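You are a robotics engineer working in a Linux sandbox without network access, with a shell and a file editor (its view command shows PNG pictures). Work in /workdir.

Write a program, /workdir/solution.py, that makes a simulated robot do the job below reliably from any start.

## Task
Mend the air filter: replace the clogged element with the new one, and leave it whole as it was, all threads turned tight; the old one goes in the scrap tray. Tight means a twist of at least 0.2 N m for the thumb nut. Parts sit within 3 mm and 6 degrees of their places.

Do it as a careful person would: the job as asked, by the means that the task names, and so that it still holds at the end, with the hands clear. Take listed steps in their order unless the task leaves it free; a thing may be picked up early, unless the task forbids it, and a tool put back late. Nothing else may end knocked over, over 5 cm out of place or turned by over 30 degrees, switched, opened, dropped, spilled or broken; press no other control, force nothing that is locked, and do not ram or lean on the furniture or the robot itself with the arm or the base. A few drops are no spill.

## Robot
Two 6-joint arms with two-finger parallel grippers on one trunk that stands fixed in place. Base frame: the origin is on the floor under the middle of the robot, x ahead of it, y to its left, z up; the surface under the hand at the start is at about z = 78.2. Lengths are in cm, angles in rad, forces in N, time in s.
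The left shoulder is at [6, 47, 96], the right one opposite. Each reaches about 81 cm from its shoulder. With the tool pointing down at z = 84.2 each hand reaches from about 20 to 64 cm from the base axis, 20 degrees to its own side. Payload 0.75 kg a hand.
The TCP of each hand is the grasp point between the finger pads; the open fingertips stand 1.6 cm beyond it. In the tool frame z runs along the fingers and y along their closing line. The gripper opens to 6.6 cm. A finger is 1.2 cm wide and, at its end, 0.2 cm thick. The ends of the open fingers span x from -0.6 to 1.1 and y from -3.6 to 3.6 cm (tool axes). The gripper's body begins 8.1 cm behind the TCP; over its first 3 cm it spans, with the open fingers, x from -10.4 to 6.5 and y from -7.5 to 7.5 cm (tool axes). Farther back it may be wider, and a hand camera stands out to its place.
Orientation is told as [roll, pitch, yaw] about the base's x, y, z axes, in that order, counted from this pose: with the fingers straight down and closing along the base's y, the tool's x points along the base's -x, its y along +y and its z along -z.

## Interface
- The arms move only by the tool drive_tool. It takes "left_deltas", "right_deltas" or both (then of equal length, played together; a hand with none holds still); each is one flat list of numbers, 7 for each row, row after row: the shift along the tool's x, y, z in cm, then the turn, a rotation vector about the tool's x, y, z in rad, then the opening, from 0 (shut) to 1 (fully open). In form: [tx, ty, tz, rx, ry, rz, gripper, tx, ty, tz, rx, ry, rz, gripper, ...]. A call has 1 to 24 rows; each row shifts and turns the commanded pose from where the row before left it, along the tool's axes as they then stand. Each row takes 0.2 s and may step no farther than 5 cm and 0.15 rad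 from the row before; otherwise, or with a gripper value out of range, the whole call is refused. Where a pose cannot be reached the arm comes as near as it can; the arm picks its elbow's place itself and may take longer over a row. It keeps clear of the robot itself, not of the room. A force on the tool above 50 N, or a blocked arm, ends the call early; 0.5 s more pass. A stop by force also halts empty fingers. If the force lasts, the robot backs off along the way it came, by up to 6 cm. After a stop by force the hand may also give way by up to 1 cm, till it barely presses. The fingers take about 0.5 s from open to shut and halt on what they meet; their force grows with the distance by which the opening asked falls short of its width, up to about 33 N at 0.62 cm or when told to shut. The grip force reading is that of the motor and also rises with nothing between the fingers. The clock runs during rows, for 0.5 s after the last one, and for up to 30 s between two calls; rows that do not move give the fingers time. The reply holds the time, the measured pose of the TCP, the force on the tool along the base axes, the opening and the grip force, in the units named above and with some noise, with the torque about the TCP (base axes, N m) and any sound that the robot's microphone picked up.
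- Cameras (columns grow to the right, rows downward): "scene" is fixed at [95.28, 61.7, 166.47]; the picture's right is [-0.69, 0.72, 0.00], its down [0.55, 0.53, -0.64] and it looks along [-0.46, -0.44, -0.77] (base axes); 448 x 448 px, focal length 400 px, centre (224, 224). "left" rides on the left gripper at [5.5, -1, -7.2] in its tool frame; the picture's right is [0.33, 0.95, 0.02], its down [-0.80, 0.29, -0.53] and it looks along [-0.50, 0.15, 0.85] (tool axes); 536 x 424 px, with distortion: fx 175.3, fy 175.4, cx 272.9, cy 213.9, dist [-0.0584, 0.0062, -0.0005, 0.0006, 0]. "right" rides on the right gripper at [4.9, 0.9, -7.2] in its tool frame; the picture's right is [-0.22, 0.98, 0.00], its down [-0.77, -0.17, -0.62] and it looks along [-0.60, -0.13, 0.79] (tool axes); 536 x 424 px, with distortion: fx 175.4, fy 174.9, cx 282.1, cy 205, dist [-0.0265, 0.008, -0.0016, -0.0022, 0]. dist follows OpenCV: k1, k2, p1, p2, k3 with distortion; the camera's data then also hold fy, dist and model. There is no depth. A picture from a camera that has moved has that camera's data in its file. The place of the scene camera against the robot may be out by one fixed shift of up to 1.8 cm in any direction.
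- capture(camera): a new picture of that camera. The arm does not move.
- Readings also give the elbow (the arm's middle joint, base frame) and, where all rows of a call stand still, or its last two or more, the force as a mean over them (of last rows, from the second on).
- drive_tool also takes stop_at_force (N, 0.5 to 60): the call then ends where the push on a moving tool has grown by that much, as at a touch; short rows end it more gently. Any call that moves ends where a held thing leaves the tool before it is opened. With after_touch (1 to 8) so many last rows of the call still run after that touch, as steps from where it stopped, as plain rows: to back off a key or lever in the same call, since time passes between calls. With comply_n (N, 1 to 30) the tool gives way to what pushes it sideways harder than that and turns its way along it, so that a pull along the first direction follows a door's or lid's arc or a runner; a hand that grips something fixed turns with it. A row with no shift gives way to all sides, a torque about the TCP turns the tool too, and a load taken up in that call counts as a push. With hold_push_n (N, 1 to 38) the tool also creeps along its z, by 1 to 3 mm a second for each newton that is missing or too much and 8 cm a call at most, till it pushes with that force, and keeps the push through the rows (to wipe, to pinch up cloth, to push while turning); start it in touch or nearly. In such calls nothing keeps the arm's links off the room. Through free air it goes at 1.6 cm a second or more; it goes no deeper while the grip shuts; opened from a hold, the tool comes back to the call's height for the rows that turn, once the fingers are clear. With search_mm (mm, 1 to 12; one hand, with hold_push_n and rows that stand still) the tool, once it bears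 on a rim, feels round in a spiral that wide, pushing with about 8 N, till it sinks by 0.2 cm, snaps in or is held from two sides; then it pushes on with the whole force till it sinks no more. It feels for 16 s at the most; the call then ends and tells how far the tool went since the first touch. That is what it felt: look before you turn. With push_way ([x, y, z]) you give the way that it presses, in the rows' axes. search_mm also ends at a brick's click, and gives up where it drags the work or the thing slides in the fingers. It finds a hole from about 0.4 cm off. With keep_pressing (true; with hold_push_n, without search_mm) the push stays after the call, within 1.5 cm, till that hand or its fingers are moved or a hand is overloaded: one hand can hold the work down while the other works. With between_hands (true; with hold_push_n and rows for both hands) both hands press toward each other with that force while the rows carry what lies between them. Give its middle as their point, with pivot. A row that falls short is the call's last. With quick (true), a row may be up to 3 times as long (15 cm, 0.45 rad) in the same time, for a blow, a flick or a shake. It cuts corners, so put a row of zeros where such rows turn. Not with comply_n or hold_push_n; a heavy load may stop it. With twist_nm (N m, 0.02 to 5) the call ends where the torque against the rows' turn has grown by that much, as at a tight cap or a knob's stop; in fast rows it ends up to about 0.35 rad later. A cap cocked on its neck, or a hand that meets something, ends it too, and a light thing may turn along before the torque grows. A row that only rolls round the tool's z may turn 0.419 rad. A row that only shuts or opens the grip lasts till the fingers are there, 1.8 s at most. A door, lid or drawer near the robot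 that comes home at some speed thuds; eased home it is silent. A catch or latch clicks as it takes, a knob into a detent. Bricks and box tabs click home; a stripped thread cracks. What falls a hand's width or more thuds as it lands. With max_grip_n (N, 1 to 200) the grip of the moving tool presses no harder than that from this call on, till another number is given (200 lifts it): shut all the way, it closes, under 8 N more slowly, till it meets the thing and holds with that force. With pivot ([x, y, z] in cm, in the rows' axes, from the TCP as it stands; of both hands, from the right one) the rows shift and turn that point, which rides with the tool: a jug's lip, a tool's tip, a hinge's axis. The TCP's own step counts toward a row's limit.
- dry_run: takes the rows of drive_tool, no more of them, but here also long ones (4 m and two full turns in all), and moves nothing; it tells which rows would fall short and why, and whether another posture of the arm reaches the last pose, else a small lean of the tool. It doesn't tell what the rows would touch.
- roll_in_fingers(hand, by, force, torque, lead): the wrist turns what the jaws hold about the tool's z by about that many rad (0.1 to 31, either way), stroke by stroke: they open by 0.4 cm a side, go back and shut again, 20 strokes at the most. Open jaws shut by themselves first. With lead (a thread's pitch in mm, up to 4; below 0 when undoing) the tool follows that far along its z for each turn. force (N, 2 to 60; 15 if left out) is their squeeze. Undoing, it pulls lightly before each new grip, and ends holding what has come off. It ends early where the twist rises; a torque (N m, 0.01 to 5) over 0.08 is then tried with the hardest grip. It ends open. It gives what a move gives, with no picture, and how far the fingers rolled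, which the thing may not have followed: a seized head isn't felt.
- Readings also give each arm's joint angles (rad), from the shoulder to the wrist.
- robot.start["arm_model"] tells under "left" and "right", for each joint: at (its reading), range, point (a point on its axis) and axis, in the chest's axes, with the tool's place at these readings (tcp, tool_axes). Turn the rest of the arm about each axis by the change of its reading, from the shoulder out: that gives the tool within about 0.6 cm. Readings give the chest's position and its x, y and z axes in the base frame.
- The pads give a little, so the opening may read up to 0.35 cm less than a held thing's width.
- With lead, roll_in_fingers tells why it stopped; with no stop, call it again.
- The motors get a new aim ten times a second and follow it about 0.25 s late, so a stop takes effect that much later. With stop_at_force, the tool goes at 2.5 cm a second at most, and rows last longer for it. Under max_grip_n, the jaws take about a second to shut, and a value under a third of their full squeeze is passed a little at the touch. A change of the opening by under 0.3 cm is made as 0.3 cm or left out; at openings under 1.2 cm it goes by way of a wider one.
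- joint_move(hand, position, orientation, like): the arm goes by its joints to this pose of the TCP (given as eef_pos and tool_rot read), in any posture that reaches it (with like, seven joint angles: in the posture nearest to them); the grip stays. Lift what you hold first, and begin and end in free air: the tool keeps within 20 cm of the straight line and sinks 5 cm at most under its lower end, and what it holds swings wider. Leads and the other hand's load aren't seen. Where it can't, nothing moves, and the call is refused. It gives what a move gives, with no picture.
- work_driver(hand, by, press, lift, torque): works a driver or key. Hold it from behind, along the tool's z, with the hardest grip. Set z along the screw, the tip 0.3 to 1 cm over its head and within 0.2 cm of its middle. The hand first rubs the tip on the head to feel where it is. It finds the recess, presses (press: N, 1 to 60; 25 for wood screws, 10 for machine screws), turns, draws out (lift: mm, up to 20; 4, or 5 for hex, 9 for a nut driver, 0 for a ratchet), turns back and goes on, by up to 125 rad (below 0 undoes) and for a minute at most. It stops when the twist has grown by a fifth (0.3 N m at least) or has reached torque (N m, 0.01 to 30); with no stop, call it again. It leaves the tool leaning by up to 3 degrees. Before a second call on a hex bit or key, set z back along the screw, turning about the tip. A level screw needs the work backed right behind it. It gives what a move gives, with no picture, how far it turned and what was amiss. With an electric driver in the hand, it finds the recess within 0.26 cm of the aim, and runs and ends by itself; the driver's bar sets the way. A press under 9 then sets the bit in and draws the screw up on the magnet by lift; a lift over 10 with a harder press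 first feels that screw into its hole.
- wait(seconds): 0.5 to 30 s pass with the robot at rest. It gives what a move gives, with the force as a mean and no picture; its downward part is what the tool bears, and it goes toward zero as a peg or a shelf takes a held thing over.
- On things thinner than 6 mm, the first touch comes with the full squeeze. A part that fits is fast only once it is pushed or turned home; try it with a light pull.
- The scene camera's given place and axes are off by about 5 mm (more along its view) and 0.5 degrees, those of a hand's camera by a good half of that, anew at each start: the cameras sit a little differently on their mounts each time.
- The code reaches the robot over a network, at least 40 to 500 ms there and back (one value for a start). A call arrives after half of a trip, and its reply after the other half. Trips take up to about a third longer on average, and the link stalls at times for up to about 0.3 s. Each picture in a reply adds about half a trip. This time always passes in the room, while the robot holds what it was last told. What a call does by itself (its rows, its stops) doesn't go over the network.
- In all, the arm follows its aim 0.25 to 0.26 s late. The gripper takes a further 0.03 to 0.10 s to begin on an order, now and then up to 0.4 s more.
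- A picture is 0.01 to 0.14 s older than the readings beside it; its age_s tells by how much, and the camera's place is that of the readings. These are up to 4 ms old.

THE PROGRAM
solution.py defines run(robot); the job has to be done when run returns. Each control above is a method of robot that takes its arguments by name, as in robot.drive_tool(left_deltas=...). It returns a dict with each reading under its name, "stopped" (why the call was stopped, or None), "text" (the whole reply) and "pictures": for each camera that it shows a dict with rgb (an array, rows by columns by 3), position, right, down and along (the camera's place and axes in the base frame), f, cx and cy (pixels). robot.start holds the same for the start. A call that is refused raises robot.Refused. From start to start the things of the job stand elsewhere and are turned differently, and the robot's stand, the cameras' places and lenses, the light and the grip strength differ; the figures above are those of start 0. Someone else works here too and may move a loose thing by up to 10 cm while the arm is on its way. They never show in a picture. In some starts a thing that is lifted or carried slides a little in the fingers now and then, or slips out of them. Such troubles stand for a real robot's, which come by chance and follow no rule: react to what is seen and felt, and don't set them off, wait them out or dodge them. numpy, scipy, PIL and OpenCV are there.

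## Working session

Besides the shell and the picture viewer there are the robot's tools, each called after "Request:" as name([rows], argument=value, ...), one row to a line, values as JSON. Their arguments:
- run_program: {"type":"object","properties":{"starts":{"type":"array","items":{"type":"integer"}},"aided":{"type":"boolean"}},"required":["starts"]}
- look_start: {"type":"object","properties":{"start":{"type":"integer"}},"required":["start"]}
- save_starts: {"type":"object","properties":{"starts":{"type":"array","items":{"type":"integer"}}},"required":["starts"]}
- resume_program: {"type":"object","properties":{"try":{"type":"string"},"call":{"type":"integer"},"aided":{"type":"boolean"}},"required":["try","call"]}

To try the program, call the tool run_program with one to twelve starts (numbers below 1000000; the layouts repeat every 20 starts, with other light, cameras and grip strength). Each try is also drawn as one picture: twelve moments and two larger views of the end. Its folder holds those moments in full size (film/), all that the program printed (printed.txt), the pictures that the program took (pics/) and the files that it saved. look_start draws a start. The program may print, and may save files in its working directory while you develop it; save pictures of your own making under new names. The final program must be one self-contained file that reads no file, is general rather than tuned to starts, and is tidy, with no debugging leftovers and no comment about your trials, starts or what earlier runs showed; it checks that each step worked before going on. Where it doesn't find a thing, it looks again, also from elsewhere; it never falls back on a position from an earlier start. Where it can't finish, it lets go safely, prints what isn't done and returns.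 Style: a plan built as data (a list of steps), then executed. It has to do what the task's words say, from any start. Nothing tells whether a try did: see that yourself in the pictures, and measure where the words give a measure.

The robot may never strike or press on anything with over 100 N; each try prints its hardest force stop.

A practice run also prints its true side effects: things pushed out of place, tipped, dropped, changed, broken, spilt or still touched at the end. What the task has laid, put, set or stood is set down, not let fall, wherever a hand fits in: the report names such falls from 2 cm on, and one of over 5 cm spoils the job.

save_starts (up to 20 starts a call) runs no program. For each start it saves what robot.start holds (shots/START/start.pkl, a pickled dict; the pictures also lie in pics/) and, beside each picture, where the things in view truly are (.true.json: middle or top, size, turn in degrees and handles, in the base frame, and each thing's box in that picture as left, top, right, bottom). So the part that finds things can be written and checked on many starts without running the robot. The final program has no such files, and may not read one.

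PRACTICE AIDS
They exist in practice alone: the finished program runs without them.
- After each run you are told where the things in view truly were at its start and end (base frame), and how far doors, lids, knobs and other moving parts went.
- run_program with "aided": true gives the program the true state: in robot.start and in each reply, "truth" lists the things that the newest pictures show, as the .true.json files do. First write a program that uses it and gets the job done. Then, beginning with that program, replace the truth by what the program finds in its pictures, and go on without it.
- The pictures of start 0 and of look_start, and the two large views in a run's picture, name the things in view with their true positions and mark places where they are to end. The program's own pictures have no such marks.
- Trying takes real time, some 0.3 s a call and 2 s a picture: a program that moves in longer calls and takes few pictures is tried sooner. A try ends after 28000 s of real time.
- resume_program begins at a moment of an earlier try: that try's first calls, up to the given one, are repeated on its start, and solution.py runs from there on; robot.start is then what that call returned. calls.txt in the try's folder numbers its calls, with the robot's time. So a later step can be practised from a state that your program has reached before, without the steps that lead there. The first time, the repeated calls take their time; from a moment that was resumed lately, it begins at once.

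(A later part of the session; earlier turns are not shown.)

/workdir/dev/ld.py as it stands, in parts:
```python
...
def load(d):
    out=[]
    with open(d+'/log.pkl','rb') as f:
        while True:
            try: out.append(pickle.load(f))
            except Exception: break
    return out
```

```bash
cd /workdir && cat src/c_arm.py
```

```text
# ---------------------------------------------------------------- arms

FULL_OPENING = 6.6
TIP = 1.6                                   # fingertips beyond the TCP
UPPER_ARM = np.array([6.0, 0.0, 30.0])      # shoulder to elbow with the shoulder at zero
FOREARM, HAND = 30.0, 19.97
FLANGE = np.array([[0, 0, 1.0], [0, 1, 0], [-1, 0, 0]])
STICTION = np.array([0.003, 0.009, 0.005, 0.001, 0.001, 0.003])   # lag of each joint
MAX_SPIN = 2.98
LEAST_ELBOW = 0.36                          # a little short of the straight arm


class Arm:
    """One arm, with its calibration and the pose that it was last told to take."""

    def __init__(self, robot, name):
        self.robot, self.name = robot, name
        self.side = 1 if name == 'left' else -1
        self.signs = np.array([-self.side, 1, 1, -self.side, 1, -self.side])
        self.shoulder = np.add(robot.start['arm_model'][name]['point'][1],
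                               np.round(robot.start['chest position'], 1))
        self.offsets, self.shift, self.flex = np.zeros(6), np.zeros(3), np.zeros(2)
        self.trim = np.zeros(6)
        self.reading = robot.start
        self.told_mount = inverse(self.read_pose) @ View(robot.start['pictures'][name]).told
        self.mount = self.told_mount.copy()
        self.command = None
        self.slack = np.zeros(6)
        self.grip = 1.0
        self.aim = self.pose

    # kinematics as the motors see them
    def chain(self, q):
        """Elbow, wrist and tool pose for these joint angles."""
        waist = rot_z(q[0])
        fore = waist @ rot_y(q[1] + q[2] - np.pi / 2)
        axes = fore @ rot_x(q[3]) @ rot_y(q[4]) @ rot_x(q[5]) @ FLANGE
        elbow = self.shoulder + waist @ rot_y(q[1]) @ UPPER_ARM
        wrist = elbow + FOREARM * fore[:, 0]
        return elbow, wrist, pose(wrist + HAND * axes[:, 2], axes)

    def forward(self, q):
        return self.chain(q)[2]

    def solve(self, tool):
        wrist = tool[:3, 3] - HAND * tool[:3, 2] - self.shoulder
        span, upper = norm(wrist), norm(UPPER_ARM)
        heading, rise = np.arctan2(wrist[1], wrist[0]), np.arcsin(wrist[2] / span)
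        above = np.arccos(np.clip((upper ** 2 + span ** 2 - FOREARM ** 2) / (2 * upper * span), -1, 1))
        below = np.arccos(np.clip((FOREARM ** 2 + span ** 2 - upper ** 2) / (2 * FOREARM * span), -1, 1))
        shoulder = np.arctan2(UPPER_ARM[2], UPPER_ARM[0]) - rise - above
        m = (rot_z(heading) @ rot_y(below - rise)).T @ tool[:3, :3] @ FLANGE.T
        return np.array([heading, shoulder, np.pi / 2 - shoulder - rise + below,
                         np.arctan2(m[1, 0], -m[2, 0]), np.arccos(np.clip(m[0, 0], -1, 1)),
                         np.arctan2(m[0, 1], m[0, 2])])

    @staticmethod
    def levers(q):
        """How hard gravity pulls on shoulder and elbow, about 1 at full stretch."""
        fore = np.sin(q[1] + q[2]) + 0.3 * np.sin(q[1] + q[2] + q[4])
        return np.array([0.5 * (np.sin(q[1] + 0.2) + fore), fore])

    def sag(self, q):
        return np.r_[0, self.levers(q) * [0.027, 0.0065], 0, 0.002, 0]

    # calibrated kinematics
    def joint_errors(self, q):
        return self.offsets + np.r_[0, self.flex * self.levers(q), 0, 0, 0]

    def corrected(self, read, q):
        """Where the tool truly is when the motors read this pose and these angles."""
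        true = shifted(self.forward(q + self.joint_errors(q)), self.shift)
        return true @ inverse(self.forward(q)) @ read

    def joints_for(self, tool):
        q = self.solve(shifted(nudged(tool, -self.trim), -self.shift))
        return q - self.joint_errors(q)

    def strain(self, tool):
        """0 for an easy pose, growing toward the joints' limits, infinite beyond them."""
        q = self.joints_for(tool)
        if not (LEAST_ELBOW < q[2] < 2.6 and -0.8 < q[1] < 1.19 and abs(q[3]) < 1.9
                and 0.3 < q[4] < 2.15 and abs(q[5]) < MAX_SPIN):
            return np.inf
        return 2 * max(0, 0.85 - q[2]) + 2 * max(0, 0.6 - q[4])

    # readings
    @property
    def read_pose(self):
        axes = Rotation.from_euler('xyz', self.reading[self.name + '_tool_rot']).as_matrix()
        return pose(self.reading[self.name + '_eef_pos'], axes @ FINGERS_DOWN)

    @property
    def joints(self):
        return self.signs * np.delete(self.reading[self.name + '_joint angles'], 2)

    @property
    def pose(self):
        return nudged(self.corrected(self.read_pose, self.joints), self.trim)

    @property
    def opening(self):
        return self.reading[self.name + '_gripper_width']

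    @property
    def twist(self):
        """Torque that works against a positive roll of the tool."""
        return -float(np.dot(self.reading[self.name + '_moment'], self.read_pose[:3, 2]))

    def heading_to(self, point):
        return float(np.arctan2(point[1] - self.shoulder[1], point[0] - self.shoulder[0]))

    def photo(self):
        view = View(self.robot.capture(camera=self.name)['pictures'][self.name])
        view.arm, view.joints, view.opening = self, self.joints, self.opening
        view.tool = self.read_pose
        self.place_view(view)
        return view

    def place_view(self, view):
        read = view.told @ inverse(self.told_mount)
        view.pose = nudged(self.corrected(read, view.joints), self.trim) @ self.mount
        view.mask_fingers(self.mount, 3)

    # motion
    def swing_to(self, tool):
        """Move through free air by the joints; this also fixes the commanded pose."""
        q = self.joints_for(tool)
        self.slack = np.clip(4 * (q - self.joints), -STICTION, STICTION)
        command = self.forward(q - self.sag(q) + self.slack)
        angles = Rotation.from_matrix(command[:3, :3] @ FINGERS_DOWN).as_euler('xyz')
        self.reading = self.robot.joint_move(hand=self.name, position=command[:3, 3].tolist(),
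                                             orientation=angles.tolist())
        self.command, self.aim = command, tool

    def follow(self, waypoints, speed=12.0, rate=0.6, grip=None, rest=1, bias=None, **options):
        """Drive through true poses; returns why the robot stopped early, or None."""
        if grip is not None:
            self.grip = float(np.clip(grip / FULL_OPENING, 0, 1))
        poses = []
        for start, goal in zip([self.aim] + list(waypoints), waypoints):
            way = gap(start, goal)
            count = int(max(1, np.ceil(5 * max(norm(way[:3]) / speed, norm(way[3:]) / rate))))
            poses += [blend(start, goal, (k + 1) / count) for k in range(count)]
        before = self.joints_for(self.aim)
        commands = []
        for tool in poses:
            q = self.joints_for(tool)
            self.slack = np.clip(self.slack + 4 * (q - before), -STICTION, STICTION)
            commands.append(self.forward(q - self.sag(q) + self.slack))
            before = q
        self.aim = poses[-1]
        return self.send(commands + commands[-1:] * rest, **options)

    def send(self, commands, **options):
        rows = []
        for command in commands:
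            step = inverse(self.command) @ command
            swing = turn_vector(step[:3, :3])
            rolls_only = norm(swing[:2]) + norm(step[:3, 3]) < 1e-6
            count = int(max(norm(step[:3, 3]) / 4.8, norm(swing) / (0.41 if rolls_only else 0.148))) + 1
            stages = [blend(self.command, command, k / count) for k in range(count + 1)]
            for a, b in zip(stages, stages[1:]):
                step = inverse(a) @ b
                rows.append(np.r_[step[:3, 3], turn_vector(step[:3, :3]), self.grip].round(6))
            self.command = command
        for batch in np.array_split(rows, (len(rows) + 23) // 24):
            self.reading = self.robot.drive_tool(**{self.name + '_deltas': batch.ravel().tolist()}, **options)
            stopped = self.reading['stopped'] or ('out of reach' if 'out of reach' in self.reading['text'] else None)
            if stopped:
                self.resume()
                return stopped
        return None

    def resume(self):
        """Go on from where the arm is, after the robot changed the command by itself."""
        self.command = self.forward(self.joints - self.sag(self.joints) + self.slack)
        self.aim = self.pose

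    def set_grip(self, opening, rows=4, **options):
        self.grip = float(np.clip(opening / FULL_OPENING, 0, 1))
        return self.send([self.command] * rows, **options)

    def move_by(self, shift, **options):
        return self.follow([shifted(self.aim, shift)], **options)

    def settle(self, goal, within=0.1, tries=6):
        """Work off what friction and sag leave between the tool and its goal."""
        for _ in range(tries):
            error = gap(self.pose, goal)
            if norm(error[:2]) < within and abs(error[2]) < 1.5 * within and norm(error[3:]) < 0.012:
                return True
            self.follow([nudged(self.aim, 0.8 * error)], speed=4)
        return False
```

```bash
cd /workdir && cat src/d_bench.py src/e_parts.py
```

```text
# ---------------------------------------------------------------- the bench top

CELL = 0.125
MAP_CORNER = np.array([18.0, -56.0])
MAP_SHAPE = (896, 496)
ROUGH_BENCH_HEIGHT = 78.2


class Bench:
    """A map of the bench top's pattern, which tells where a picture was truly taken."""

    def __init__(self):
        self.height = ROUGH_BENCH_HEIGHT
        self.cells = np.stack(np.meshgrid(np.arange(MAP_SHAPE[1]), np.arange(MAP_SHAPE[0])), -1)
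        self.pattern = self.bare = self.colours = self.seen = self.marks = None

    def points(self, cells, above=0.0):
        flat = MAP_CORNER + CELL * np.asarray(cells, float)
        return np.concatenate([flat, np.full_like(flat[..., :1], self.height + above)], -1)

    @staticmethod
    def cells_of(points):
        return (np.asarray(points)[..., :2] - MAP_CORNER) / CELL

    def from_above(self, view):
        """The view's colours laid onto the map, and the cells that it covers."""
        reach = 1.5 * (view.eye[2] - self.height) + 2
        near = norm(self.cells - self.cells_of(view.eye)) < reach / CELL
        pixels = np.full(MAP_SHAPE + (2,), -9, np.float32)
        pixels[near] = view.project(self.points(self.cells[near]))
        clear = cv2.erode(view.clear, disc(4))
        return (cv2.remap(view.image, pixels, None, cv2.INTER_LINEAR),
                cv2.remap(clear, pixels, None, cv2.INTER_NEAREST))

    def texture(self, view):
        colours, covered = self.from_above(view)
        weight = covered.astype(np.float32)

        def smooth(values, width):
            return (cv2.GaussianBlur(values * weight, (0, 0), width)
                    / (cv2.GaussianBlur(weight, (0, 0), width) + 1e-4))

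        grey = np.log(colours.mean(2) + 10)
        detail = smooth(grey, 0.9) - smooth(grey, 5)
        detail /= np.sqrt(smooth(detail ** 2, 8) + 0.015 ** 2)
        return np.clip(128 + 45 * detail * weight, 0, 255).astype(np.uint8), cv2.erode(covered, disc(7))

    @staticmethod
    def track(source, target, cells, levels):
        if cells is None or len(cells) == 0:
            return np.zeros((0, 2)), np.zeros((0, 2))
        found, ok, error = cv2.calcOpticalFlowPyrLK(source, target, cells, None, winSize=(19, 19), maxLevel=levels)
        good = (ok.ravel() > 0) & (error.ravel() < 20)
        return cells[good, 0], found[good, 0]

    def survey(self, views, arms):
        """Match the views with each other, calibrate the arms by them and draw the map."""
        def sights(i, j, a, b):
            return i, j, views[i].directions(self.points(a)), views[j].directions(self.points(b))

        features = [cv2.SIFT_create(700).detectAndCompute(*self.texture(view)) for view in views]
        pairs = []
        for i, j in itertools.combinations(range(len(views)), 2):
            if min(len(features[i][0]), len(features[j][0])) < 16:
                continue
            matches = [a for a, b in cv2.BFMatcher().knnMatch(features[i][1], features[j][1], k=2)
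                       if a.distance < 0.75 * b.distance]
            if len(matches) < 16:
                continue
            a = np.array([features[i][0][m.queryIdx].pt for m in matches])
            b = np.array([features[j][0][m.trainIdx].pt for m in matches])
            flat = (cv2.findHomography(a, b, cv2.RANSAC, 2.0)[1].ravel() > 0) & (norm(a - b) < 10 / CELL)
            if flat.sum() > 15:
                pairs.append(sights(i, j, a[flat], b[flat]))
        if len(pairs) < 2 * len(views):
            raise Failure('the bench shows too little pattern to calibrate the arms')
        self.adjust(views, pairs, 0.15)
        textures = [self.texture(view) for view in views]
        fine = []
        for i, j, _, _ in pairs:
            corners = cv2.goodFeaturesToTrack(textures[i][0], 250, 0.05, 10, blockSize=9,
                                              mask=textures[i][1] * textures[j][1])
            fine.append(sights(i, j, *self.track(textures[i][0], textures[j][0], corners, 1)))
        self.adjust(views, fine, 0.04)
        linked = [views[k] for k in sorted({k for pair in pairs for k in pair[:2]})]
        self.calibrate(linked, arms)
        for view in views:
            matched = view.pose
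            view.arm.place_view(view)
            if view in linked and norm(gap(matched, view.pose)[:3]) < 0.3:
                view.pose = matched
        self.draw(views)

    def adjust(self, views, pairs, noise):
        """Shift and turn the cameras until matched sights meet on the bench top."""
        count = len(views)
        first = np.array([view.eye for view in views])
        heights = np.tile([0, 0, 1.0, 0, 0, 0], count)
        for stage in range(9):
            drift = np.c_[[view.eye for view in views] - first, np.zeros((count, 3))].ravel()
            normal = np.eye(6 * count) + 1e6 * np.outer(heights, heights)
            slope = normal @ drift
            for i, j, *sights in pairs:
                spots, derivatives = [], []
                for view, local, sign in zip((views[i], views[j]), sights, (1, -1)):
                    rays = local @ view.pose[:3, :3].T
                    rays *= (self.height - view.eye[2]) / rays[:, 2:]
                    slide = np.zeros((len(rays), 2, 3))
                    slide[:, :, :2], slide[:, :, 2] = np.eye(2), -rays[:, :2] / rays[:, 2:]
                    spots.append((view.eye + rays)[:, :2])
                    derivatives += [sign * slide, sign * np.cross(rays[:, None], slide)]
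                miss = spots[0] - spots[1]
                weight = 1 / noise / (1 + (norm(miss) / (noise * (1 + 20 * 0.4 ** stage))) ** 2)
                rows = (np.concatenate(derivatives, 2) * weight[:, None, None]).reshape(-1, 12)
                index = np.r_[6 * i:6 * i + 6, 6 * j:6 * j + 6]
                normal[np.ix_(index, index)] += rows.T @ rows
                slope[index] += rows.T @ (miss * weight[:, None]).ravel()
            for view, step in zip(views, -np.linalg.solve(normal, slope).reshape(count, 6)):
                view.pose = nudged(view.pose, step)

    def calibrate(self, views, arms):
        """Fit joint offsets and camera mounts, and tie the map to the base frame."""
        spread = np.r_[np.tile(np.repeat([0.05, 1.5, 0.3, 0.006, 0.015], [6, 3, 3, 3, 2]), 2), 3, 3, 3, 0.1, 0.1]
        middle = np.array([40.0, 0.0, self.height])
        matched = [view.pose for view in views]
        reads = [view.told @ inverse(view.arm.told_mount) for view in views]

        def misses(x, weights):
            values = x * spread
            for arm, v in zip(arms, values[:34].reshape(2, 17)):
                arm.offsets, arm.shift, arm.flex = v[:6], v[6:9], v[15:]
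                arm.mount = nudged(arm.told_mount, v[9:15])
            swivel, out = rot_z(values[37]), []
            for view, camera, read in zip(views, matched, reads):
                view.pose = pose(middle + values[34:37] + (1 + values[38]) * swivel @ (camera[:3, 3] - middle),
                                 swivel @ camera[:3, :3])
                tool = view.arm.corrected(read, view.joints)
                out.append(np.r_[gap(view.pose, tool @ view.arm.mount) / np.repeat([0.02, 0.0006], 3),
                                 (tool[:3, 3] - read[:3, 3]) / 1.0])
            return np.r_[(np.array(out) * weights[:, None]).ravel(), x]

        x, weights = np.zeros(len(spread)), np.ones(len(views))
        for _ in range(3):
            x = least_squares(misses, x, args=(weights,), method='lm', max_nfev=400).x
            errors = norm(misses(x, np.ones(len(views)))[:-len(x)].reshape(-1, 9)[:, :6])
            weights = 1 / np.hypot(1, errors / (2 * np.median(errors) + 1)) ** 2
        if np.median(errors) > 12:
            raise Failure('the arms could not be calibrated')
        self.height += x[36] * spread[36]
        self.errors = errors  #DEV

    def draw(self, views):
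        """The map: the pattern, the colours, and where all views agree on a bare top."""
        textures = [self.texture(view) for view in views]
        details = np.array([(image.astype(np.float32) - 128) * covered for image, covered in textures])
        covers = np.array([covered for _, covered in textures], np.float32)
        weights = covers
        for _ in range(3):
            total = (details * weights).sum(0)
            agreement = np.array([likeness(d, total - d * w, 4) for d, w in zip(details, weights)]) * covers
            weights = np.clip(agreement, 0.05, 1) ** 4 * covers
        self.pattern = (128 + (details * weights).sum(0) / (weights.sum(0) + 1e-9)).astype(np.uint8)
        self.seen = covers.sum(0)
        agreeing = (agreement > 0.75).sum(0)
        self.bare = ((agreeing >= 3) & (agreeing >= 0.4 * self.seen)).astype(np.uint8)
        self.marks = cv2.goodFeaturesToTrack(self.pattern, 4000, 0.03, 7, blockSize=9,
                                             mask=cv2.erode(self.bare, disc(5)))
        colours = np.zeros(MAP_SHAPE + (3,), np.float32)
        weights = weights + 0.1 * covers
        for view, weight in zip(views, weights):
            colours += self.from_above(view)[0] * weight[..., None]
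        self.colours = colours / (weights.sum(0)[..., None] + 1e-9)

    def locate(self, view):
        """Put a view's camera where the pattern shows it to be; tells whether that worked."""
        guess = view.pose
        for levels in (2, 0):
            image, covered = self.texture(view)
            marks = self.marks[sample(covered, self.marks[:, 0], cv2.INTER_NEAREST) > 0]
            known, found = self.track(self.pattern, image, marks, levels)
            if len(known) < 25:
                view.pose = guess
                return False
            points, pixels = self.points(known), view.project(self.points(found))

            def misses(step):
                view.pose = nudged(guess, step)
                return np.r_[(view.project(points) - pixels).ravel() / 0.3, step / np.repeat([0.15, 0.006], 3)]

            fit = least_squares(misses, np.zeros(6), loss='soft_l1', x_scale=np.repeat([1, 0.05], 3))
            fit = least_squares(misses, fit.x, loss='cauchy', x_scale=np.repeat([1, 0.05], 3))
            view.pose = nudged(guess, fit.x)
        agreeing = (norm(fit.fun[:-6].reshape(-1, 2)) < 2.5).sum()
        view.stats = (len(known), int(agreeing), fit.x)  #DEV
        if agreeing < max(25, 0.4 * len(known)) or norm(fit.x[:3]) > 1.0:
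            view.pose = guess
            return False
        return True


def likeness(a, b, width):
    """Local correlation of two patterns that vary about zero."""
    def smooth(values):
        return cv2.GaussianBlur(values, (0, 0), width)
    return smooth(a * b) / np.sqrt(smooth(a * a) * smooth(b * b) + 1e-12)


# ---------------------------------------------------------------- round parts

class Part:
    """A part made of drums (radius, bottom, top) on one axis, with a bore through it.

    Sizes are those of the full-size filter, times the scale found in the pictures.
    The pose has its origin in the middle of the underside and its z along the axis.
    """

    def __init__(self, name, drums, bore, glassy=False):
        self.name, self.shape, self.bore, self.glassy = name, np.array(drums, float), bore, glassy
        self.scale = 0.965
        self.pose = None

    @property
    def drums(self):
        return self.shape * self.scale

    @property
    def height(self):
        return self.drums[:, 2].max()

    @property
    def radius(self):
        return self.drums[:, 0].max()

    @property
    def middle(self):
        return apply(self.pose, [0, 0, self.height / 2])

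    @property
    def tilt(self):
        return angle_between(self.pose[:3, 2], UP)

    def hides(self, points, eye, at, grown=0.0):
        """Which of these points the part, in pose `at`, hides from the eye."""
        start = apply(inverse(at), points)
        way = apply(inverse(at), eye) - start
        rise = np.where(abs(way[..., 2]) < 1e-6, 1e-6, way[..., 2])
        nearest = -(start[..., :2] * way[..., :2]).sum(-1) / ((way[..., :2] ** 2).sum(-1) + 1e-9)
        hidden = np.zeros(start.shape[:-1], bool)
        for radius, bottom, top in self.drums + [grown, -grown, grown]:
            a, b = (bottom - start[..., 2]) / rise, (top - start[..., 2]) / rise
            enter, leave = np.maximum(np.minimum(a, b), 0), np.minimum(np.maximum(a, b), 1)
            passing = start[..., :2] + np.clip(nearest, enter, leave)[..., None] * way[..., :2]
            hidden |= (enter < leave) & (norm(passing) < radius)
        return hidden

    def outline(self, at, eye, spacing=0.2):
        """Points and tangents, in the part's own axes, of the edges that the eye can see."""
        local_eye = apply(inverse(at), eye)
        rings = [(radius, z) for radius, bottom, top in self.drums for z in (bottom, top)]
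        if self.bore:
            rings += [(self.bore * self.scale, z) for z in (0, self.height)]
        points, tangents = [], []
        for radius, z in rings:
            a = np.linspace(0, 2 * np.pi, max(12, int(2 * np.pi * radius / spacing)), endpoint=False)
            points.append(np.c_[radius * np.cos(a), radius * np.sin(a), np.full_like(a, z)])
            tangents.append(np.c_[-np.sin(a), np.cos(a), np.zeros_like(a)])
        for (radius, bottom, top), side in itertools.product(self.drums, (1, -1)):
            if norm(local_eye[:2]) > 1.1 * radius:
                a = np.arctan2(local_eye[1], local_eye[0]) + side * np.arccos(radius / norm(local_eye[:2]))
                z = np.arange(bottom + spacing / 2, top - spacing / 4, spacing)
                points.append(np.c_[np.tile([radius * np.cos(a), radius * np.sin(a)], (len(z), 1)), z])
                tangents.append(np.tile(UP, (len(z), 1)))
        points, tangents = np.vstack(points), np.vstack(tangents)
        seen = ~self.hides(points, local_eye, np.eye(4), -0.02)
        return points[seen], tangents[seen]

    def edges(self, view, at, others=(), spacing=0.2):
        """The outline's points in the part's axes, their pixels and their normals there."""
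        local, tangents = self.outline(at, view.eye, spacing)
        points = apply(at, local)
        pixels = view.project(points)
        along = unit(view.project(apply(at, local + 0.02 * tangents)) - pixels)
        seen = view.sees(pixels)
        for other in others:
            seen &= ~other.hides(points, view.eye, other.pose, -0.03)
        return local[seen], pixels[seen], (along[:, ::-1] * [1, -1])[seen]


def edge_field(view):
    """Per pixel, the doubled direction of the colour gradient, of length up to one."""
    if view.field is None:
        dx, dy = (cv2.Sobel(view.image, cv2.CV_32F, *order) / 8 for order in ((1, 0), (0, 1)))
        xx, xy, yy = (dx * dx).sum(2), (dx * dy).sum(2), (dy * dy).sum(2)
        faint = (3 + 0.04 * view.image.mean(2)) ** 2
        view.field = np.dstack([xx - yy, 2 * xy]) * (view.clear / (xx + yy + faint))[..., None]
    return view.field


def outline_scores(part, at, views, shifts, others=(), spacing=0.35):
    """How well the part's outline, moved by each of the shifts, lies on edges: 0 to 1."""
    total, count = np.zeros(len(shifts)), 10
    for view in views:
        local, _, normals = part.edges(view, at, others, spacing)
        if len(local):
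            doubled = np.c_[normals[:, 0] ** 2 - normals[:, 1] ** 2, 2 * normals[:, 0] * normals[:, 1]]
            field = sample(edge_field(view), view.project(apply(at, local) + shifts[:, None]))
            total += (field * doubled).sum((1, 2))
            count += len(local)
    return total / count


def outline_score(part, at, views, others=()):
    return float(outline_scores(part, at, views, np.zeros((1, 3)), others, 0.2)[0])


def box_of_shifts(reach, step):
    axes = [step * np.arange(-round(r / step), round(r / step) + 1) for r in reach]
    return np.stack(np.meshgrid(*axes), -1).reshape(-1, 3)


def best_shift(part, at, views, shifts, others=()):
    scores = outline_scores(part, at, views, shifts, others)
    return shifted(at, shifts[scores.argmax()])


def nearest_edges(view, pixels, normals, reach):
    """For each pixel, how far along its normal the likeliest edge lies, and its weight."""
    steps = np.arange(-reach - 1, reach + 1.01, 0.25)
    lines = pixels[:, None] + steps[None, :, None] * normals[:, None]
    aside = (normals[:, ::-1] * [1, -1])[:, None]
    profile = sum(sample(view.image, lines + k * aside) for k in (-1, 0, 1)) / 3
    strength = norm(profile[:, 6:] - profile[:, :-6]) / 1.5
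    steps, inner = steps[4:-4], strength[:, 1:-1]
    peaks = (inner >= strength[:, :-2]) & (inner > strength[:, 2:]) & view.sees(lines[:, 4:-4])
    merit = peaks * np.sqrt(inner) * np.exp(-0.7 * (steps / reach) ** 2)
    best, rows = merit.argmax(1), np.arange(len(pixels))
    found = (inner * peaks)[rows, best]
    return steps[best], found ** 2 / (found ** 2 + 6 ** 2)


def fit_part(part, guess, views, spread, others=(), start=None, axes=np.eye(3), reaches=(3, 2, 1.5, 1.5)):
    """The pose near the guess that puts the part's outline on the pictures' edges.

    `spread` tells how far off the guess may be: shift and turn along `axes`, then size.
    Returns the pose and the factor by which the part seems larger than thought.
    """
    spread = np.array(spread, float)
    middle = np.array([0, 0, part.height / 2])

    def posed(x):
        values = x * spread
        turned = turn(axes @ values[3:6]) @ guess[:3, :3]
        return pose(apply(guess, middle) + axes @ values[:3] - turned @ middle, turned), 1 + values[6]

    x = np.zeros(7)
    if start is not None:
        x[:3] = (apply(start, middle) - apply(guess, middle)) @ axes / spread[:3]
        x[3:6] = turn_vector(turn_onto(guess[:3, 2], start[:3, 2])) @ axes / spread[3:6]
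    for reach in reaches:
        at, size = posed(x)
        found = []
        for view in views:
            local, _, normals = part.edges(view, at, others)
            if len(local) > 5:
                pixels = view.project(apply(at, local * size))
                offsets, weights = nearest_edges(view, pixels, normals, reach)
                found.append((view, local, pixels + offsets[:, None] * normals, normals, weights))
        if not found:
            break

        def misses(x):
            at, size = posed(x)
            return np.concatenate([((view.project(apply(at, local * size)) - target) * normals).sum(1)
                                   for view, local, target, normals, _ in found])

        trust = np.concatenate([item[4] for item in found])
        slopes = np.array([(misses(x + 1e-3 * unit_step) - misses(x)) / 1e-3 for unit_step in np.eye(7)]).T
        for _ in range(4):
            miss = misses(x)
            weighted = slopes.T * trust / (1 + (miss / (0.35 * reach)) ** 2)
            x = x - np.linalg.solve(weighted @ slopes + np.eye(7), weighted @ miss + x)
    return posed(x)
```

```bash
cd /workdir && cat dev/logger.py dev/e3.py dev/e4.py dev/off.py dev/t3.py dev/mont.py; ls runs/008_start25 runs/008_start25/*/ | head -80
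```

```text
# ---- development only: records every call ----
import pickle as _pk, time as _tm
class _Log:
    def __init__(s, robot):
        s._r = robot; s.start = robot.start; s.Refused = robot.Refused
        s._f = open('log.pkl', 'wb'); s._n = 0; s.truth = {}
        s._put('start', {}, robot.start)
    def _put(s, name, kw, r):
        for t in r.get('truth', []) or []: s.truth[t['name']] = t
        _pk.dump((s._n, name, kw, r), s._f); s._f.flush()
    def note(s, tag, obj):
        _pk.dump((s._n, 'note', {'tag': tag}, {'obj': obj}), s._f); s._f.flush()
    def __getattr__(s, name):
        fn = getattr(s._r, name)
        def call(**kw):
            s._n += 1
            try:
                r = fn(**kw)
            except s.Refused as e:
                s._put(name, kw, {'refused': str(e)}); print('  REFUSED', s._n, name, e); raise
            s._put(name, kw, r)
            extra = [l for l in r.get('text', '').split('\n') if not l.startswith(('time_s', 'left_', 'right_', 'chest', 'taken', 'left joints allow', 'right joints allow'))]
            if extra: print('  [%d %s]' % (s._n, name), ' | '.join(extra))
            return r
        return call
SURVEY=[(40,24,102,0,0.5),(48,20,101,.15,-.9),(51,12,100,.5,0),(46,4,101,.45,1.0),(40,-3,101,.4,-.5),(35,6,101,0,1.9),(36,12,100,0,0.4),(36,12,100,0,-1.6),(29,16,101,-.35,0)]
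def survey(robot):
    arms=[Arm(robot,'left'),Arm(robot,'right')];views=[]
    def rest(a):
        p=[26,27*a.side,108];return pose(p,hand_axes(a.heading_to(p)))
    for a in arms:
        a.swing_to(rest(a))
    for a in arms:
        vs=[]
        for x,y,z,lean,spin in SURVEY:
            p=[x,a.side*y-(0 if a.side>0 else 4)-2,z];g=pose(p,hand_axes(a.heading_to(p),lean,-a.side*spin))
            if not np.isfinite(a.strain(g)): print('unreachable',a.name,p);continue
            a.swing_to(g);a.set_grip(6.6,1);vs.append(a.photo())
        ms=[inverse(v.tool)@v.told for v in vs]
        a.told_mount=pose(np.mean([m[:3,3] for m in ms],0),Rotation.from_matrix([m[:3,:3] for m in ms]).mean().as_matrix())
        views+=vs;a.swing_to(rest(a))
    return arms,views
def run(robot):
    robot=_Log(robot)
    arms,views=survey(robot)
    robot.capture(camera='scene')
    a=arms[0];p=[30,20,108];a.swing_to(pose(p,hand_axes(a.heading_to(p),0,-2.0)));a.set_grip(6.6,1);a.photo()
SURVEY=[(40,24,102,0,0.5),(48,20,101,.15,-.9),(51,12,100,.5,0),(46,4,101,.45,1.0),(40,-3,101,.4,-.5),(35,6,101,0,1.9),(36,12,100,0,0.4),(36,12,100,0,-1.6),(29,16,101,-.35,0)]
def survey(robot):
    arms=[Arm(robot,'left'),Arm(robot,'right')];views=[]
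    def rest(a):
        p=[26,27*a.side,108];return pose(p,hand_axes(a.heading_to(p)))
    for a in arms:
        a.swing_to(rest(a))
    for a in arms:
        vs=[]
        for x,y,z,lean,spin in SURVEY:
            p=[x,a.side*y-(0 if a.side>0 else 4)-2,z];g=pose(p,hand_axes(a.heading_to(p),lean,-a.side*spin))
            if not np.isfinite(a.strain(g)): print('unreachable',a.name,p);continue
            a.swing_to(g);a.set_grip(6.6,1);vs.append(a.photo())
        ms=[inverse(v.tool)@v.told for v in vs]
        a.told_mount=pose(np.mean([m[:3,3] for m in ms],0),Rotation.from_matrix([m[:3,:3] for m in ms]).mean().as_matrix())
        views+=vs;a.swing_to(rest(a))
    return arms,views

np.set_printoptions(precision=2,suppress=True,linewidth=200)
def run(robot):
    robot=_Log(robot)
    arms,views=survey(robot);b=Bench();b.survey(views,arms);T=robot.truth
    for a in arms: a.aim=a.pose
    nut=Part('thumb nut',[(.75,0,.6),(1.46,.6,1.5)],.38)
    g=pose(np.array(T[nut.name]['centre'])-[0,0,nut.height/2])
    nut.pose,sz=fit_part(nut,g,views,[1,1,1,.001,.001,.001,.03],start=best_shift(nut,g,views,box_of_shifts((.6,.6,.45),.15)));nut.scale*=sz;s=nut.scale
    off=nut.middle-T[nut.name]['centre'];print('scale',s,'off',off)
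    c=nut.pose[:3,3];a,o=sorted(arms,key=lambda a:norm(a.shoulder-c))
    def show(tag,a=a,names=('thumb nut','air filter base')):
        r=a.reading;p=a.pose
        print(tag,'t',r['time_s'],'p',p[:3,3]-[c[0],c[1],b.height],'tilt',np.degrees(p[:2,2]),'spin %.2f'%a.joints[5],'F',r[a.name+'_ft_force'],'tw %.2f'%a.twist,'w',a.opening,r[a.name+'_gripper_force'],[(T[n]['centre'],T[n]['yaw'],T[n]['tilt']) for n in names])
    def look(a):
        v=a.photo();ok=b.locate(v)
        if hasattr(v,'stats'): print('   loc',a.name,ok,v.stats[:2],v.stats[2]*[1,1,1,57,57,57])
        return v
    h=o.heading_to(c);o.swing_to(pose(c+rot_z(h)@[-16,0,10],hand_axes(h,.5)));o.follow([pose(c+rot_z(h)@[-9,0,-3],hand_axes(h,.8))]);look(o)
    h=a.heading_to(c);G=pose(c+[0,0,nut.height-1.15+TIP],hand_axes(h,0,2.6))
    a.swing_to(shifted(G,[0,0,7]));a.follow([shifted(G,[0,0,2])]);show('above');a.settle(shifted(G,[0,0,2]));look(a);show('settled')
    a.move_by([0,0,-2],speed=3);show('down');a.settle(G);look(a);show('settled')
    a.set_grip(0);look(a);look(o);show('shut')
    for k in [.05]*6+[.4]*3+[1.2]*3:
        a.send([a.command@pose(axes=rot_z(-k))]*2);a.photo();show('roll')
    for k in range(5):
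        a.reading=robot.roll_in_fingers(hand=a.name,by=-6.28,lead=-2);a.photo();look(o);show('rif')
        if 'come off' in a.reading['text'] or 'came off' in a.reading['text']: break
import sys,glob,pickle,time,types
sys.path.insert(0,'/workdir/dev')
from ld import load
from PIL import Image
for f in sorted(glob.glob('/workdir/src/*.py')): exec(compile(open(f).read(),f,'exec'))
np.set_printoptions(precision=2,suppress=True,linewidth=200)
def replay(d):
    L=load(d);rb=types.SimpleNamespace(start=L[0][3]);arms={h:Arm(rb,h) for h in ('left','right')};views=[];T={}
    for n,name,kw,r in L:
        for t in r.get('truth') or []: T[t['name']]=t
        if 'left_eef_pos' in r:
            for a in arms.values(): a.reading=r
        if name=='capture' and kw['camera']!='scene':
            rb.capture=lambda camera:r;v=arms[kw['camera']].photo();v.call=n;v.truth=dict(T);views.append(v)
    for a in arms.values():
        ms=[inverse(v.tool)@v.told for v in views if v.arm is a][:9]
        a.told_mount=pose(np.mean([m[:3,3] for m in ms],0),Rotation.from_matrix([m[:3,:3] for m in ms]).mean().as_matrix());a.robot=None;a.reading=None
    return list(arms.values()),views,T
def overlay(v,items,centre,half=45,z=4,gamma=.8):
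    c=np.round(v.project(centre)).astype(int);M=np.array([[z,0,-(c[0]-half)*z+(z-1)/2],[0,z,-(c[1]-half)*z+(z-1)/2]],float);n=int(2*half*z)
    im=cv2.warpAffine((255*(v.rgb/255.)**gamma).astype(np.uint8),M,(n,n),flags=cv2.INTER_CUBIC)
    for k,(part,at,*o) in enumerate(items):
        for u in part.edges(v,at,*o)[1]:
            q=np.round(M@np.r_[u,1]).astype(int);im[max(0,q[1]):max(0,q[1]+2),max(0,q[0]):max(0,q[0]+2)]=[(0,255,0),(255,0,255),(0,255,255),(255,0,0)][k%4]
    return im
def sheet(ims,cols,out='/workdir/pics/a.png'):
    h=max(i.shape[0] for i in ims);w=max(i.shape[1] for i in ims);S=np.zeros((h*((len(ims)+cols-1)//cols),w*cols,3),np.uint8)
    for k,i in enumerate(ims): S[h*(k//cols):h*(k//cols)+i.shape[0],w*(k%cols):w*(k%cols)+i.shape[1]]=i
    Image.fromarray(S).save(out)
from off import *
for d in sys.argv[1:]:
    arms,views,T=replay(d);views=views[:18];t=time.time();b=Bench();b.survey(views,arms)
    print(d,len(views),'%.1fs'%(time.time()-t),'h %.2f'%b.height,T['air filter base']['foot_top_z'][0],'err',np.median(b.errors).round(1),b.errors.max().round(1),[np.degrees(a.offsets).round(1) for a in arms],len(b.marks),{k:T.get('air filter leaflet',{}).get(k) for k in ('centre','size','yaw')})
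    pickle.dump((arms,views,T,b),open(d+'/sv.pkl','wb'))
for v in views[::4]:
    print(b.locate(v),getattr(v,'stats',None))
Image.fromarray(np.hstack([b.colours.astype(np.uint8),np.dstack([b.pattern]*3)//(2-b.bare[...,None])])).save('pics/a.png')
import sys
from PIL import Image, ImageDraw
# usage: mont.py out cols scale crop(l,t,r,b | -) files...
out,cols,sc,crop=sys.argv[1],int(sys.argv[2]),float(sys.argv[3]),sys.argv[4]
ims=[]
for f in sys.argv[5:]:
    c=crop
    if '@' in f: f,c=f.split('@')
    im=Image.open(f).convert('RGB')
    if c!='-': im=im.crop(tuple(map(int,c.split(','))))
    im=im.resize((int(im.width*sc),int(im.height*sc)),Image.BICUBIC)
    ImageDraw.Draw(im).text((2,2),'/'.join(p for p in f.split('/')[-3:] if p!='pics'),fill=(255,255,0))
    ims.append(im)
w=max(i.width for i in ims);h=max(i.height for i in ims)
W=Image.new('RGB',(w*cols,h*((len(ims)+cols-1)//cols)))
for k,i in enumerate(ims): W.paste(i,(w*(k%cols),h*(k//cols)))
W.save(out)
runs/008_start25:
calls.txt
film
film.png
log.pkl
pics
printed.txt
solution.py

runs/008_start25/film/:
00_0s.png
01_12s.png
02_32s.png
03_42s.png
04_53s.png
05_66s.png
06_92s.png
07_102s.png
08_114s.png
09_197s.png
10_407s.png
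11_444s.png

runs/008_start25/pics/:
000_left.json
000_left.png
000_right.json
000_right.png
000_scene.json
000_scene.png
006_left.json
006_left.png
009_left.json
009_left.png
013_left.json
013_left.png
016_left.json
016_left.png
020_left.json
020_left.png
024_left.json
024_left.png
027_left.json
027_left.png
031_left.json
031_left.png
035_left.json
035_left.png
039_right.json
039_right.png
043_right.json
043_right.png
047_right.json
047_right.png
050_right.json
050_right.png
054_right.json
054_right.png
058_right.json
058_right.png
061_right.json
061_right.png
065_right.json
065_right.png
069_right.json
069_right.png
074_right.json
074_right.png
079_left.json
079_left.png
082_left.json
082_left.png
084_left.json
084_left.png
085_right.json
085_right.png
088_left.json
088_left.png
090_left.json
090_left.png
```

```bash
cd /workdir && cat runs/008_start25/printed.txt | cut -c1-330; cat shots/5/pics/000_scene.true.json | python3 -c "import json,sys; [print(t) for t in json.load(sys.stdin)]" | cut -c1-400; ls runs/008_start25/pics/*.png | tail -30 | xargs -n1 basename | tr '\n' ' '
```

```text
scale 0.9399413334058329 off [ 0.14 -0.42 -0.18]
   loc right True (47, 42) [-0.07 -0.22  0.08  0.3   0.2   0.17]
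above t 93.3 p [ 0.07  0.03 14.88] tilt [ 0.21 -0.09] spin 2.60 F [1.2, 0.6, 1.6] tw -0.01 w 6.6 0.0 [([34.3, 11.6, 90.2], -86.0, 0), ([34.3, 11.6, 84.6], -112.0, 0)]
   loc left True (147, 126) [-0.02  0.02 -0.01 -0.12  0.02 -0.05]
settled t 94.5 p [-0.07 -0.01 14.59] tilt [ 0.01 -0.13] spin 2.60 F [0.1, 0.1, 1.6] tw -0.05 w 6.6 0.1 [([34.3, 11.6, 90.2], -86.0, 0), ([34.3, 11.6, 84.6], -112.0, 0)]
down t 97.1 p [-0.04 -0.04 12.76] tilt [ 0.06 -0.37] spin 2.60 F [1.4, -0.1, 2.6] tw -0.02 w 6.6 0.1 [([34.3, 11.6, 90.2], -86.0, 0), ([34.3, 11.6, 84.6], -112.0, 0)]
   loc left True (126, 100) [-0.05  0.03 -0.01 -0.08 -0.06 -0.04]
settled t 97.1 p [-0.04 -0.04 12.76] tilt [ 0.06 -0.37] spin 2.60 F [1.4, -0.1, 2.6] tw -0.02 w 6.6 0.1 [([34.3, 11.6, 90.2], -86.0, 0), ([34.3, 11.6, 84.6], -112.0, 0)]
   loc left True (158, 132) [-0.06  0.02  0.01 -0.06 -0.05 -0.04]
   loc right True (48, 42) [-0.06 -0.21  0.09  0.27  0.21  0.18]
shut t 99.7 p [ 0.04  0.03 12.7 ] tilt [ 0.04 -0.12] spin 2.60 F [0.4, 1.1, 3.4] tw -0.02 w 2.71 32.7 [([34.3, 11.6, 90.2], -87.0, 0), ([34.3, 11.6, 84.6], -112.0, 0)]
roll t 102.5 p [ 0.04  0.03 12.7 ] tilt [ 0.12 -0.1 ] spin 2.56 F [0.5, 1.0, 5.8] tw -0.13 w 2.71 33.4 [([34.3, 11.6, 90.2], -85.0, 0), ([34.3, 11.6, 84.6], -112.0, 0)]
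roll t 104.5 p [ 0.04  0.03 12.71] tilt [ 0.05 -0.14] spin 2.52 F [-1.7, 3.2, 4.1] tw -0.09 w 2.71 33.2 [([34.3, 11.6, 90.2], -82.0, 0), ([34.3, 11.6, 84.6], -112.0, 0)]
roll t 106.4 p [ 0.04  0.03 12.71] tilt [ 0.05 -0.11] spin 2.46 F [-2.9, 3.3, 5.2] tw -0.13 w 2.71 33.3 [([34.3, 11.6, 90.2], -79.0, 0), ([34.3, 11.6, 84.6], -112.0, 0)]
roll t 108.2 p [ 0.04  0.03 12.71] tilt [ 0.06 -0.11] spin 2.41 F [0.3, 0.8, 7.0] tw -0.11 w 2.71 33.1 [([34.3, 11.6, 90.2], -76.0, 0), ([34.3, 11.6, 84.6], -112.0, 0)]
roll t 110.0 p [ 0.04  0.03 12.71] tilt [ 0.08 -0.09] spin 2.36 F [0.9, 1.4, 8.1] tw -0.09 w 2.71 33.7 [([34.3, 11.6, 90.2], -73.0, 0), ([34.3, 11.6, 84.6], -112.0, 0)]
roll t 111.9 p [ 0.04  0.03 12.71] tilt [ 0.03 -0.13] spin 2.31 F [1.1, 1.4, 7.3] tw -0.12 w 2.71 33.2 [([34.3, 11.6, 90.2], -71.0, 0), ([34.3, 11.6, 84.6], -112.0, 0)]
roll t 113.7 p [ 0.04  0.02 12.71] tilt [ 0.07 -0.16] spin 1.91 F [0.0, 1.0, 7.5] tw -0.11 w 2.71 32.8 [([34.3, 11.6, 90.2], -48.0, 0), ([34.3, 11.6, 84.6], -112.0, 0)]
roll t 115.5 p [ 0.04  0.02 12.72] tilt [ 0.19 -0.16] spin 1.52 F [0.9, 0.8, 7.9] tw -0.44 w 2.71 32.5 [([34.3, 11.6, 90.2], -25.0, 0), ([34.3, 11.6, 84.6], -112.0, 0)]
roll t 117.5 p [-0.01 -0.01 12.74] tilt [0.69 0.41] spin 1.15 F [-2.9, 7.4, 7.1] tw -1.32 w 2.71 32.2 [([34.3, 11.6, 90.2], -5.0, 0), ([34.3, 11.6, 84.6], -112.0, 0)]
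roll t 120.0 p [-0.87 -0.14 12.77] tilt [-0.63  0.59] spin -0.09 F [-4.9, 5.2, 12.3] tw -0.13 w 2.64 32.9 [([33.2, 11.6, 90.3], 59.0, 1), ([33.2, 11.7, 84.7], -102.0, 1)]
roll t 122.3 p [-0.68  0.09 12.84] tilt [-0.72  0.56] spin -1.29 F [-5.5, 6.1, 11.4] tw -0.14 w 2.64 33.0 [([33.4, 11.6, 90.3], 127.0, 1), ([33.2, 11.6, 84.7], -102.0, 1)]
roll t 124.6 p [-0.72  0.17 12.86] tilt [-0.92  0.69] spin -2.50 F [-7.8, 7.5, 12.8] tw -0.10 w 2.64 33.1 [([33.5, 11.6, 90.4], -164.0, 2), ([33.3, 11.6, 84.7], -102.0, 2)]
  [95 roll_in_fingers] fingers rolled: -1.763 | strokes: 3
   loc right True (46, 36) [-0.11 -0.18  0.09  0.25  0.1   0.02]
rif t 197.0 p [-1.15  0.49 11.08] tilt [-1.88 -0.29] spin -2.44 F [1.1, -2.3, -0.7] tw 0.04 w 6.6 0.1 [([33.1, 11.7, 90.3], -162.0, 0), ([33.1, 11.7, 84.6], -102.0, 0)]
  [98 roll_in_fingers] fingers rolled: -1.885 | strokes: 4
   loc right True (45, 34) [-0.11 -0.2   0.06  0.36 -0.    0.01]
rif t 267.6 p [-0.95 -0.05  9.39] tilt [-2.37 -1.3 ] spin -3.06 F [-0.4, -0.1, 0.4] tw 0.02 w 6.6 0.1 [([33.1, 11.7, 90.3], -162.0, 0), ([33.1, 11.7, 84.6], -102.0, 0)]
  [101 roll_in_fingers] fingers rolled: -2.827 | strokes: 4
   loc right True (46, 35) [-0.1  -0.2   0.08  0.32  0.08  0.05]
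rif t 338.4 p [-0.92 -0.2   9.09] tilt [-3.  -1.7] spin -3.05 F [-0.1, -0.8, 0.3] tw 0.06 w 6.6 0.2 [([33.1, 11.7, 90.3], -162.0, 0), ([33.1, 11.7, 84.6], -102.0, 0)]
  [104 roll_in_fingers] fingers rolled: -2.827 | strokes: 4
   loc right True (46, 37) [-0.11 -0.2   0.06  0.37  0.    0.04]
rif t 406.7 p [-0.96  0.    7.33] tilt [-3.56 -1.45] spin -3.05 F [0.1, 0.0, 0.7] tw -0.01 w 6.6 0.1 [([33.1, 11.7, 90.3], -161.0, 0), ([33.1, 11.7, 84.6], -102.0, 0)]
  [107 roll_in_fingers] fingers rolled: 0.0 | strokes: 0 | stopped: the grip shut on nothing
   loc right True (45, 33) [-0.1  -0.2   0.08  0.34  0.08  0.06]
rif t 442.2 p [-0.58  0.01  5.85] tilt [-3.99 -2.39] spin -3.06 F [2.9, -3.8, 3.5] tw 0.05 w 5.61 16.4 [([33.1, 11.7, 90.3], -161.0, 0), ([33.1, 11.7, 84.6], -102.0, 0)]
time_s
things
061_right.png 065_right.png 069_right.png 074_right.png 079_left.png 082_left.png 084_left.png 085_right.png 088_left.png 090_left.png 092_left.png 095_left.png 097_left.png 099_left.png 101_left.png 104_left.png 106_left.png 108_left.png 111_left.png 113_left.png 116_left.png 117_right.png 120_left.png 121_right.png 124_left.png 125_right.png 128_left.png 129_right.png 132_left.png 133_right.png 
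```

View /workdir/runs/008_start25/film.png

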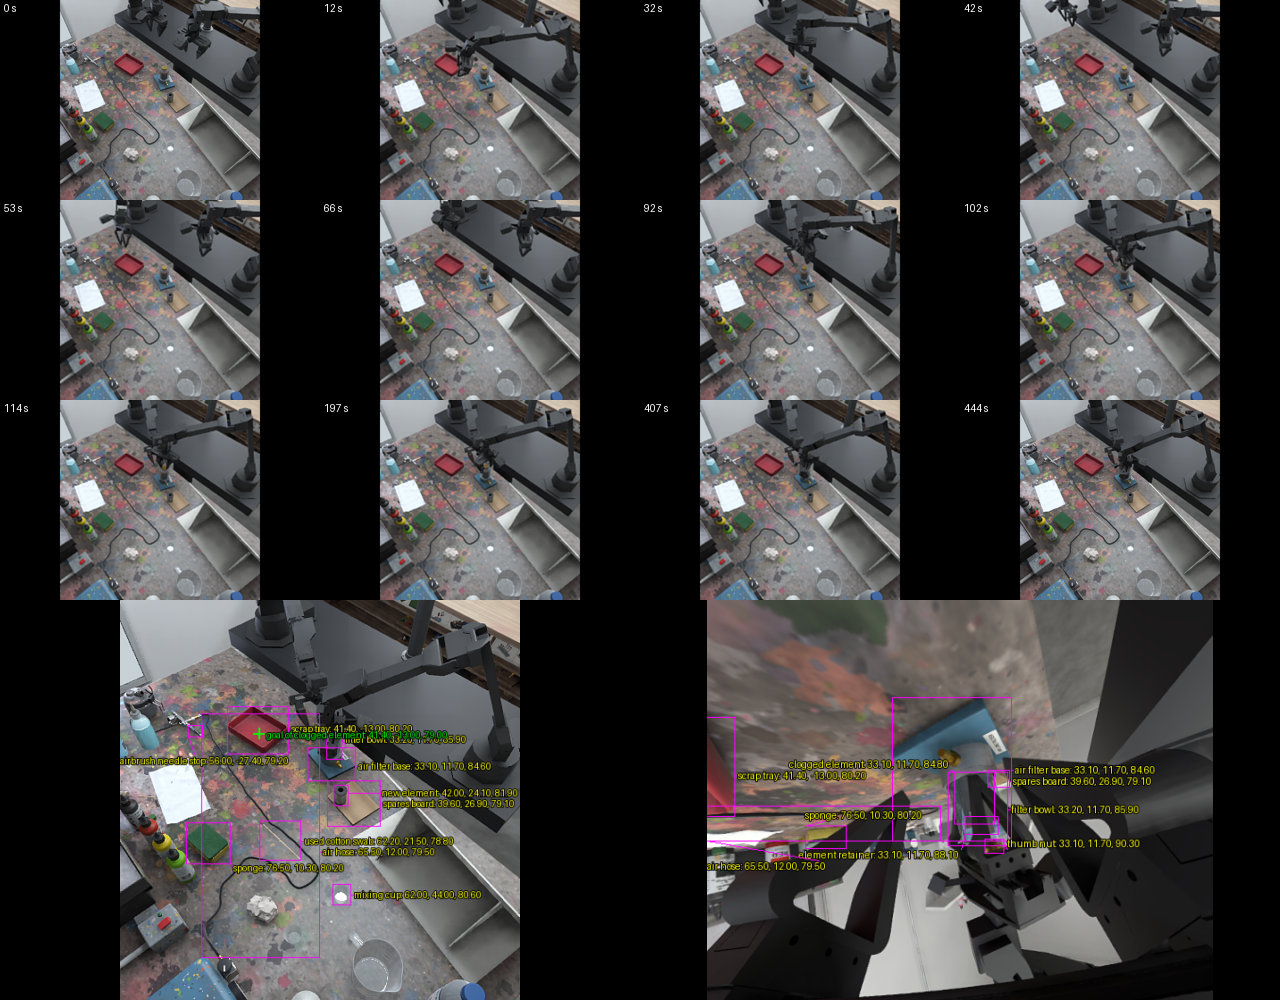

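```bash
cd /workdir && P=runs/008_start25/pics; python3 dev/mont.py pics/a.png 3 1 - $P/082_left.png $P/084_left.png $P/101_left.png $P/104_left.png $P/106_left.png $P/108_left.png $P/074_right.png $P/085_right.png $P/117_right.png
```

```text
(no output)
```

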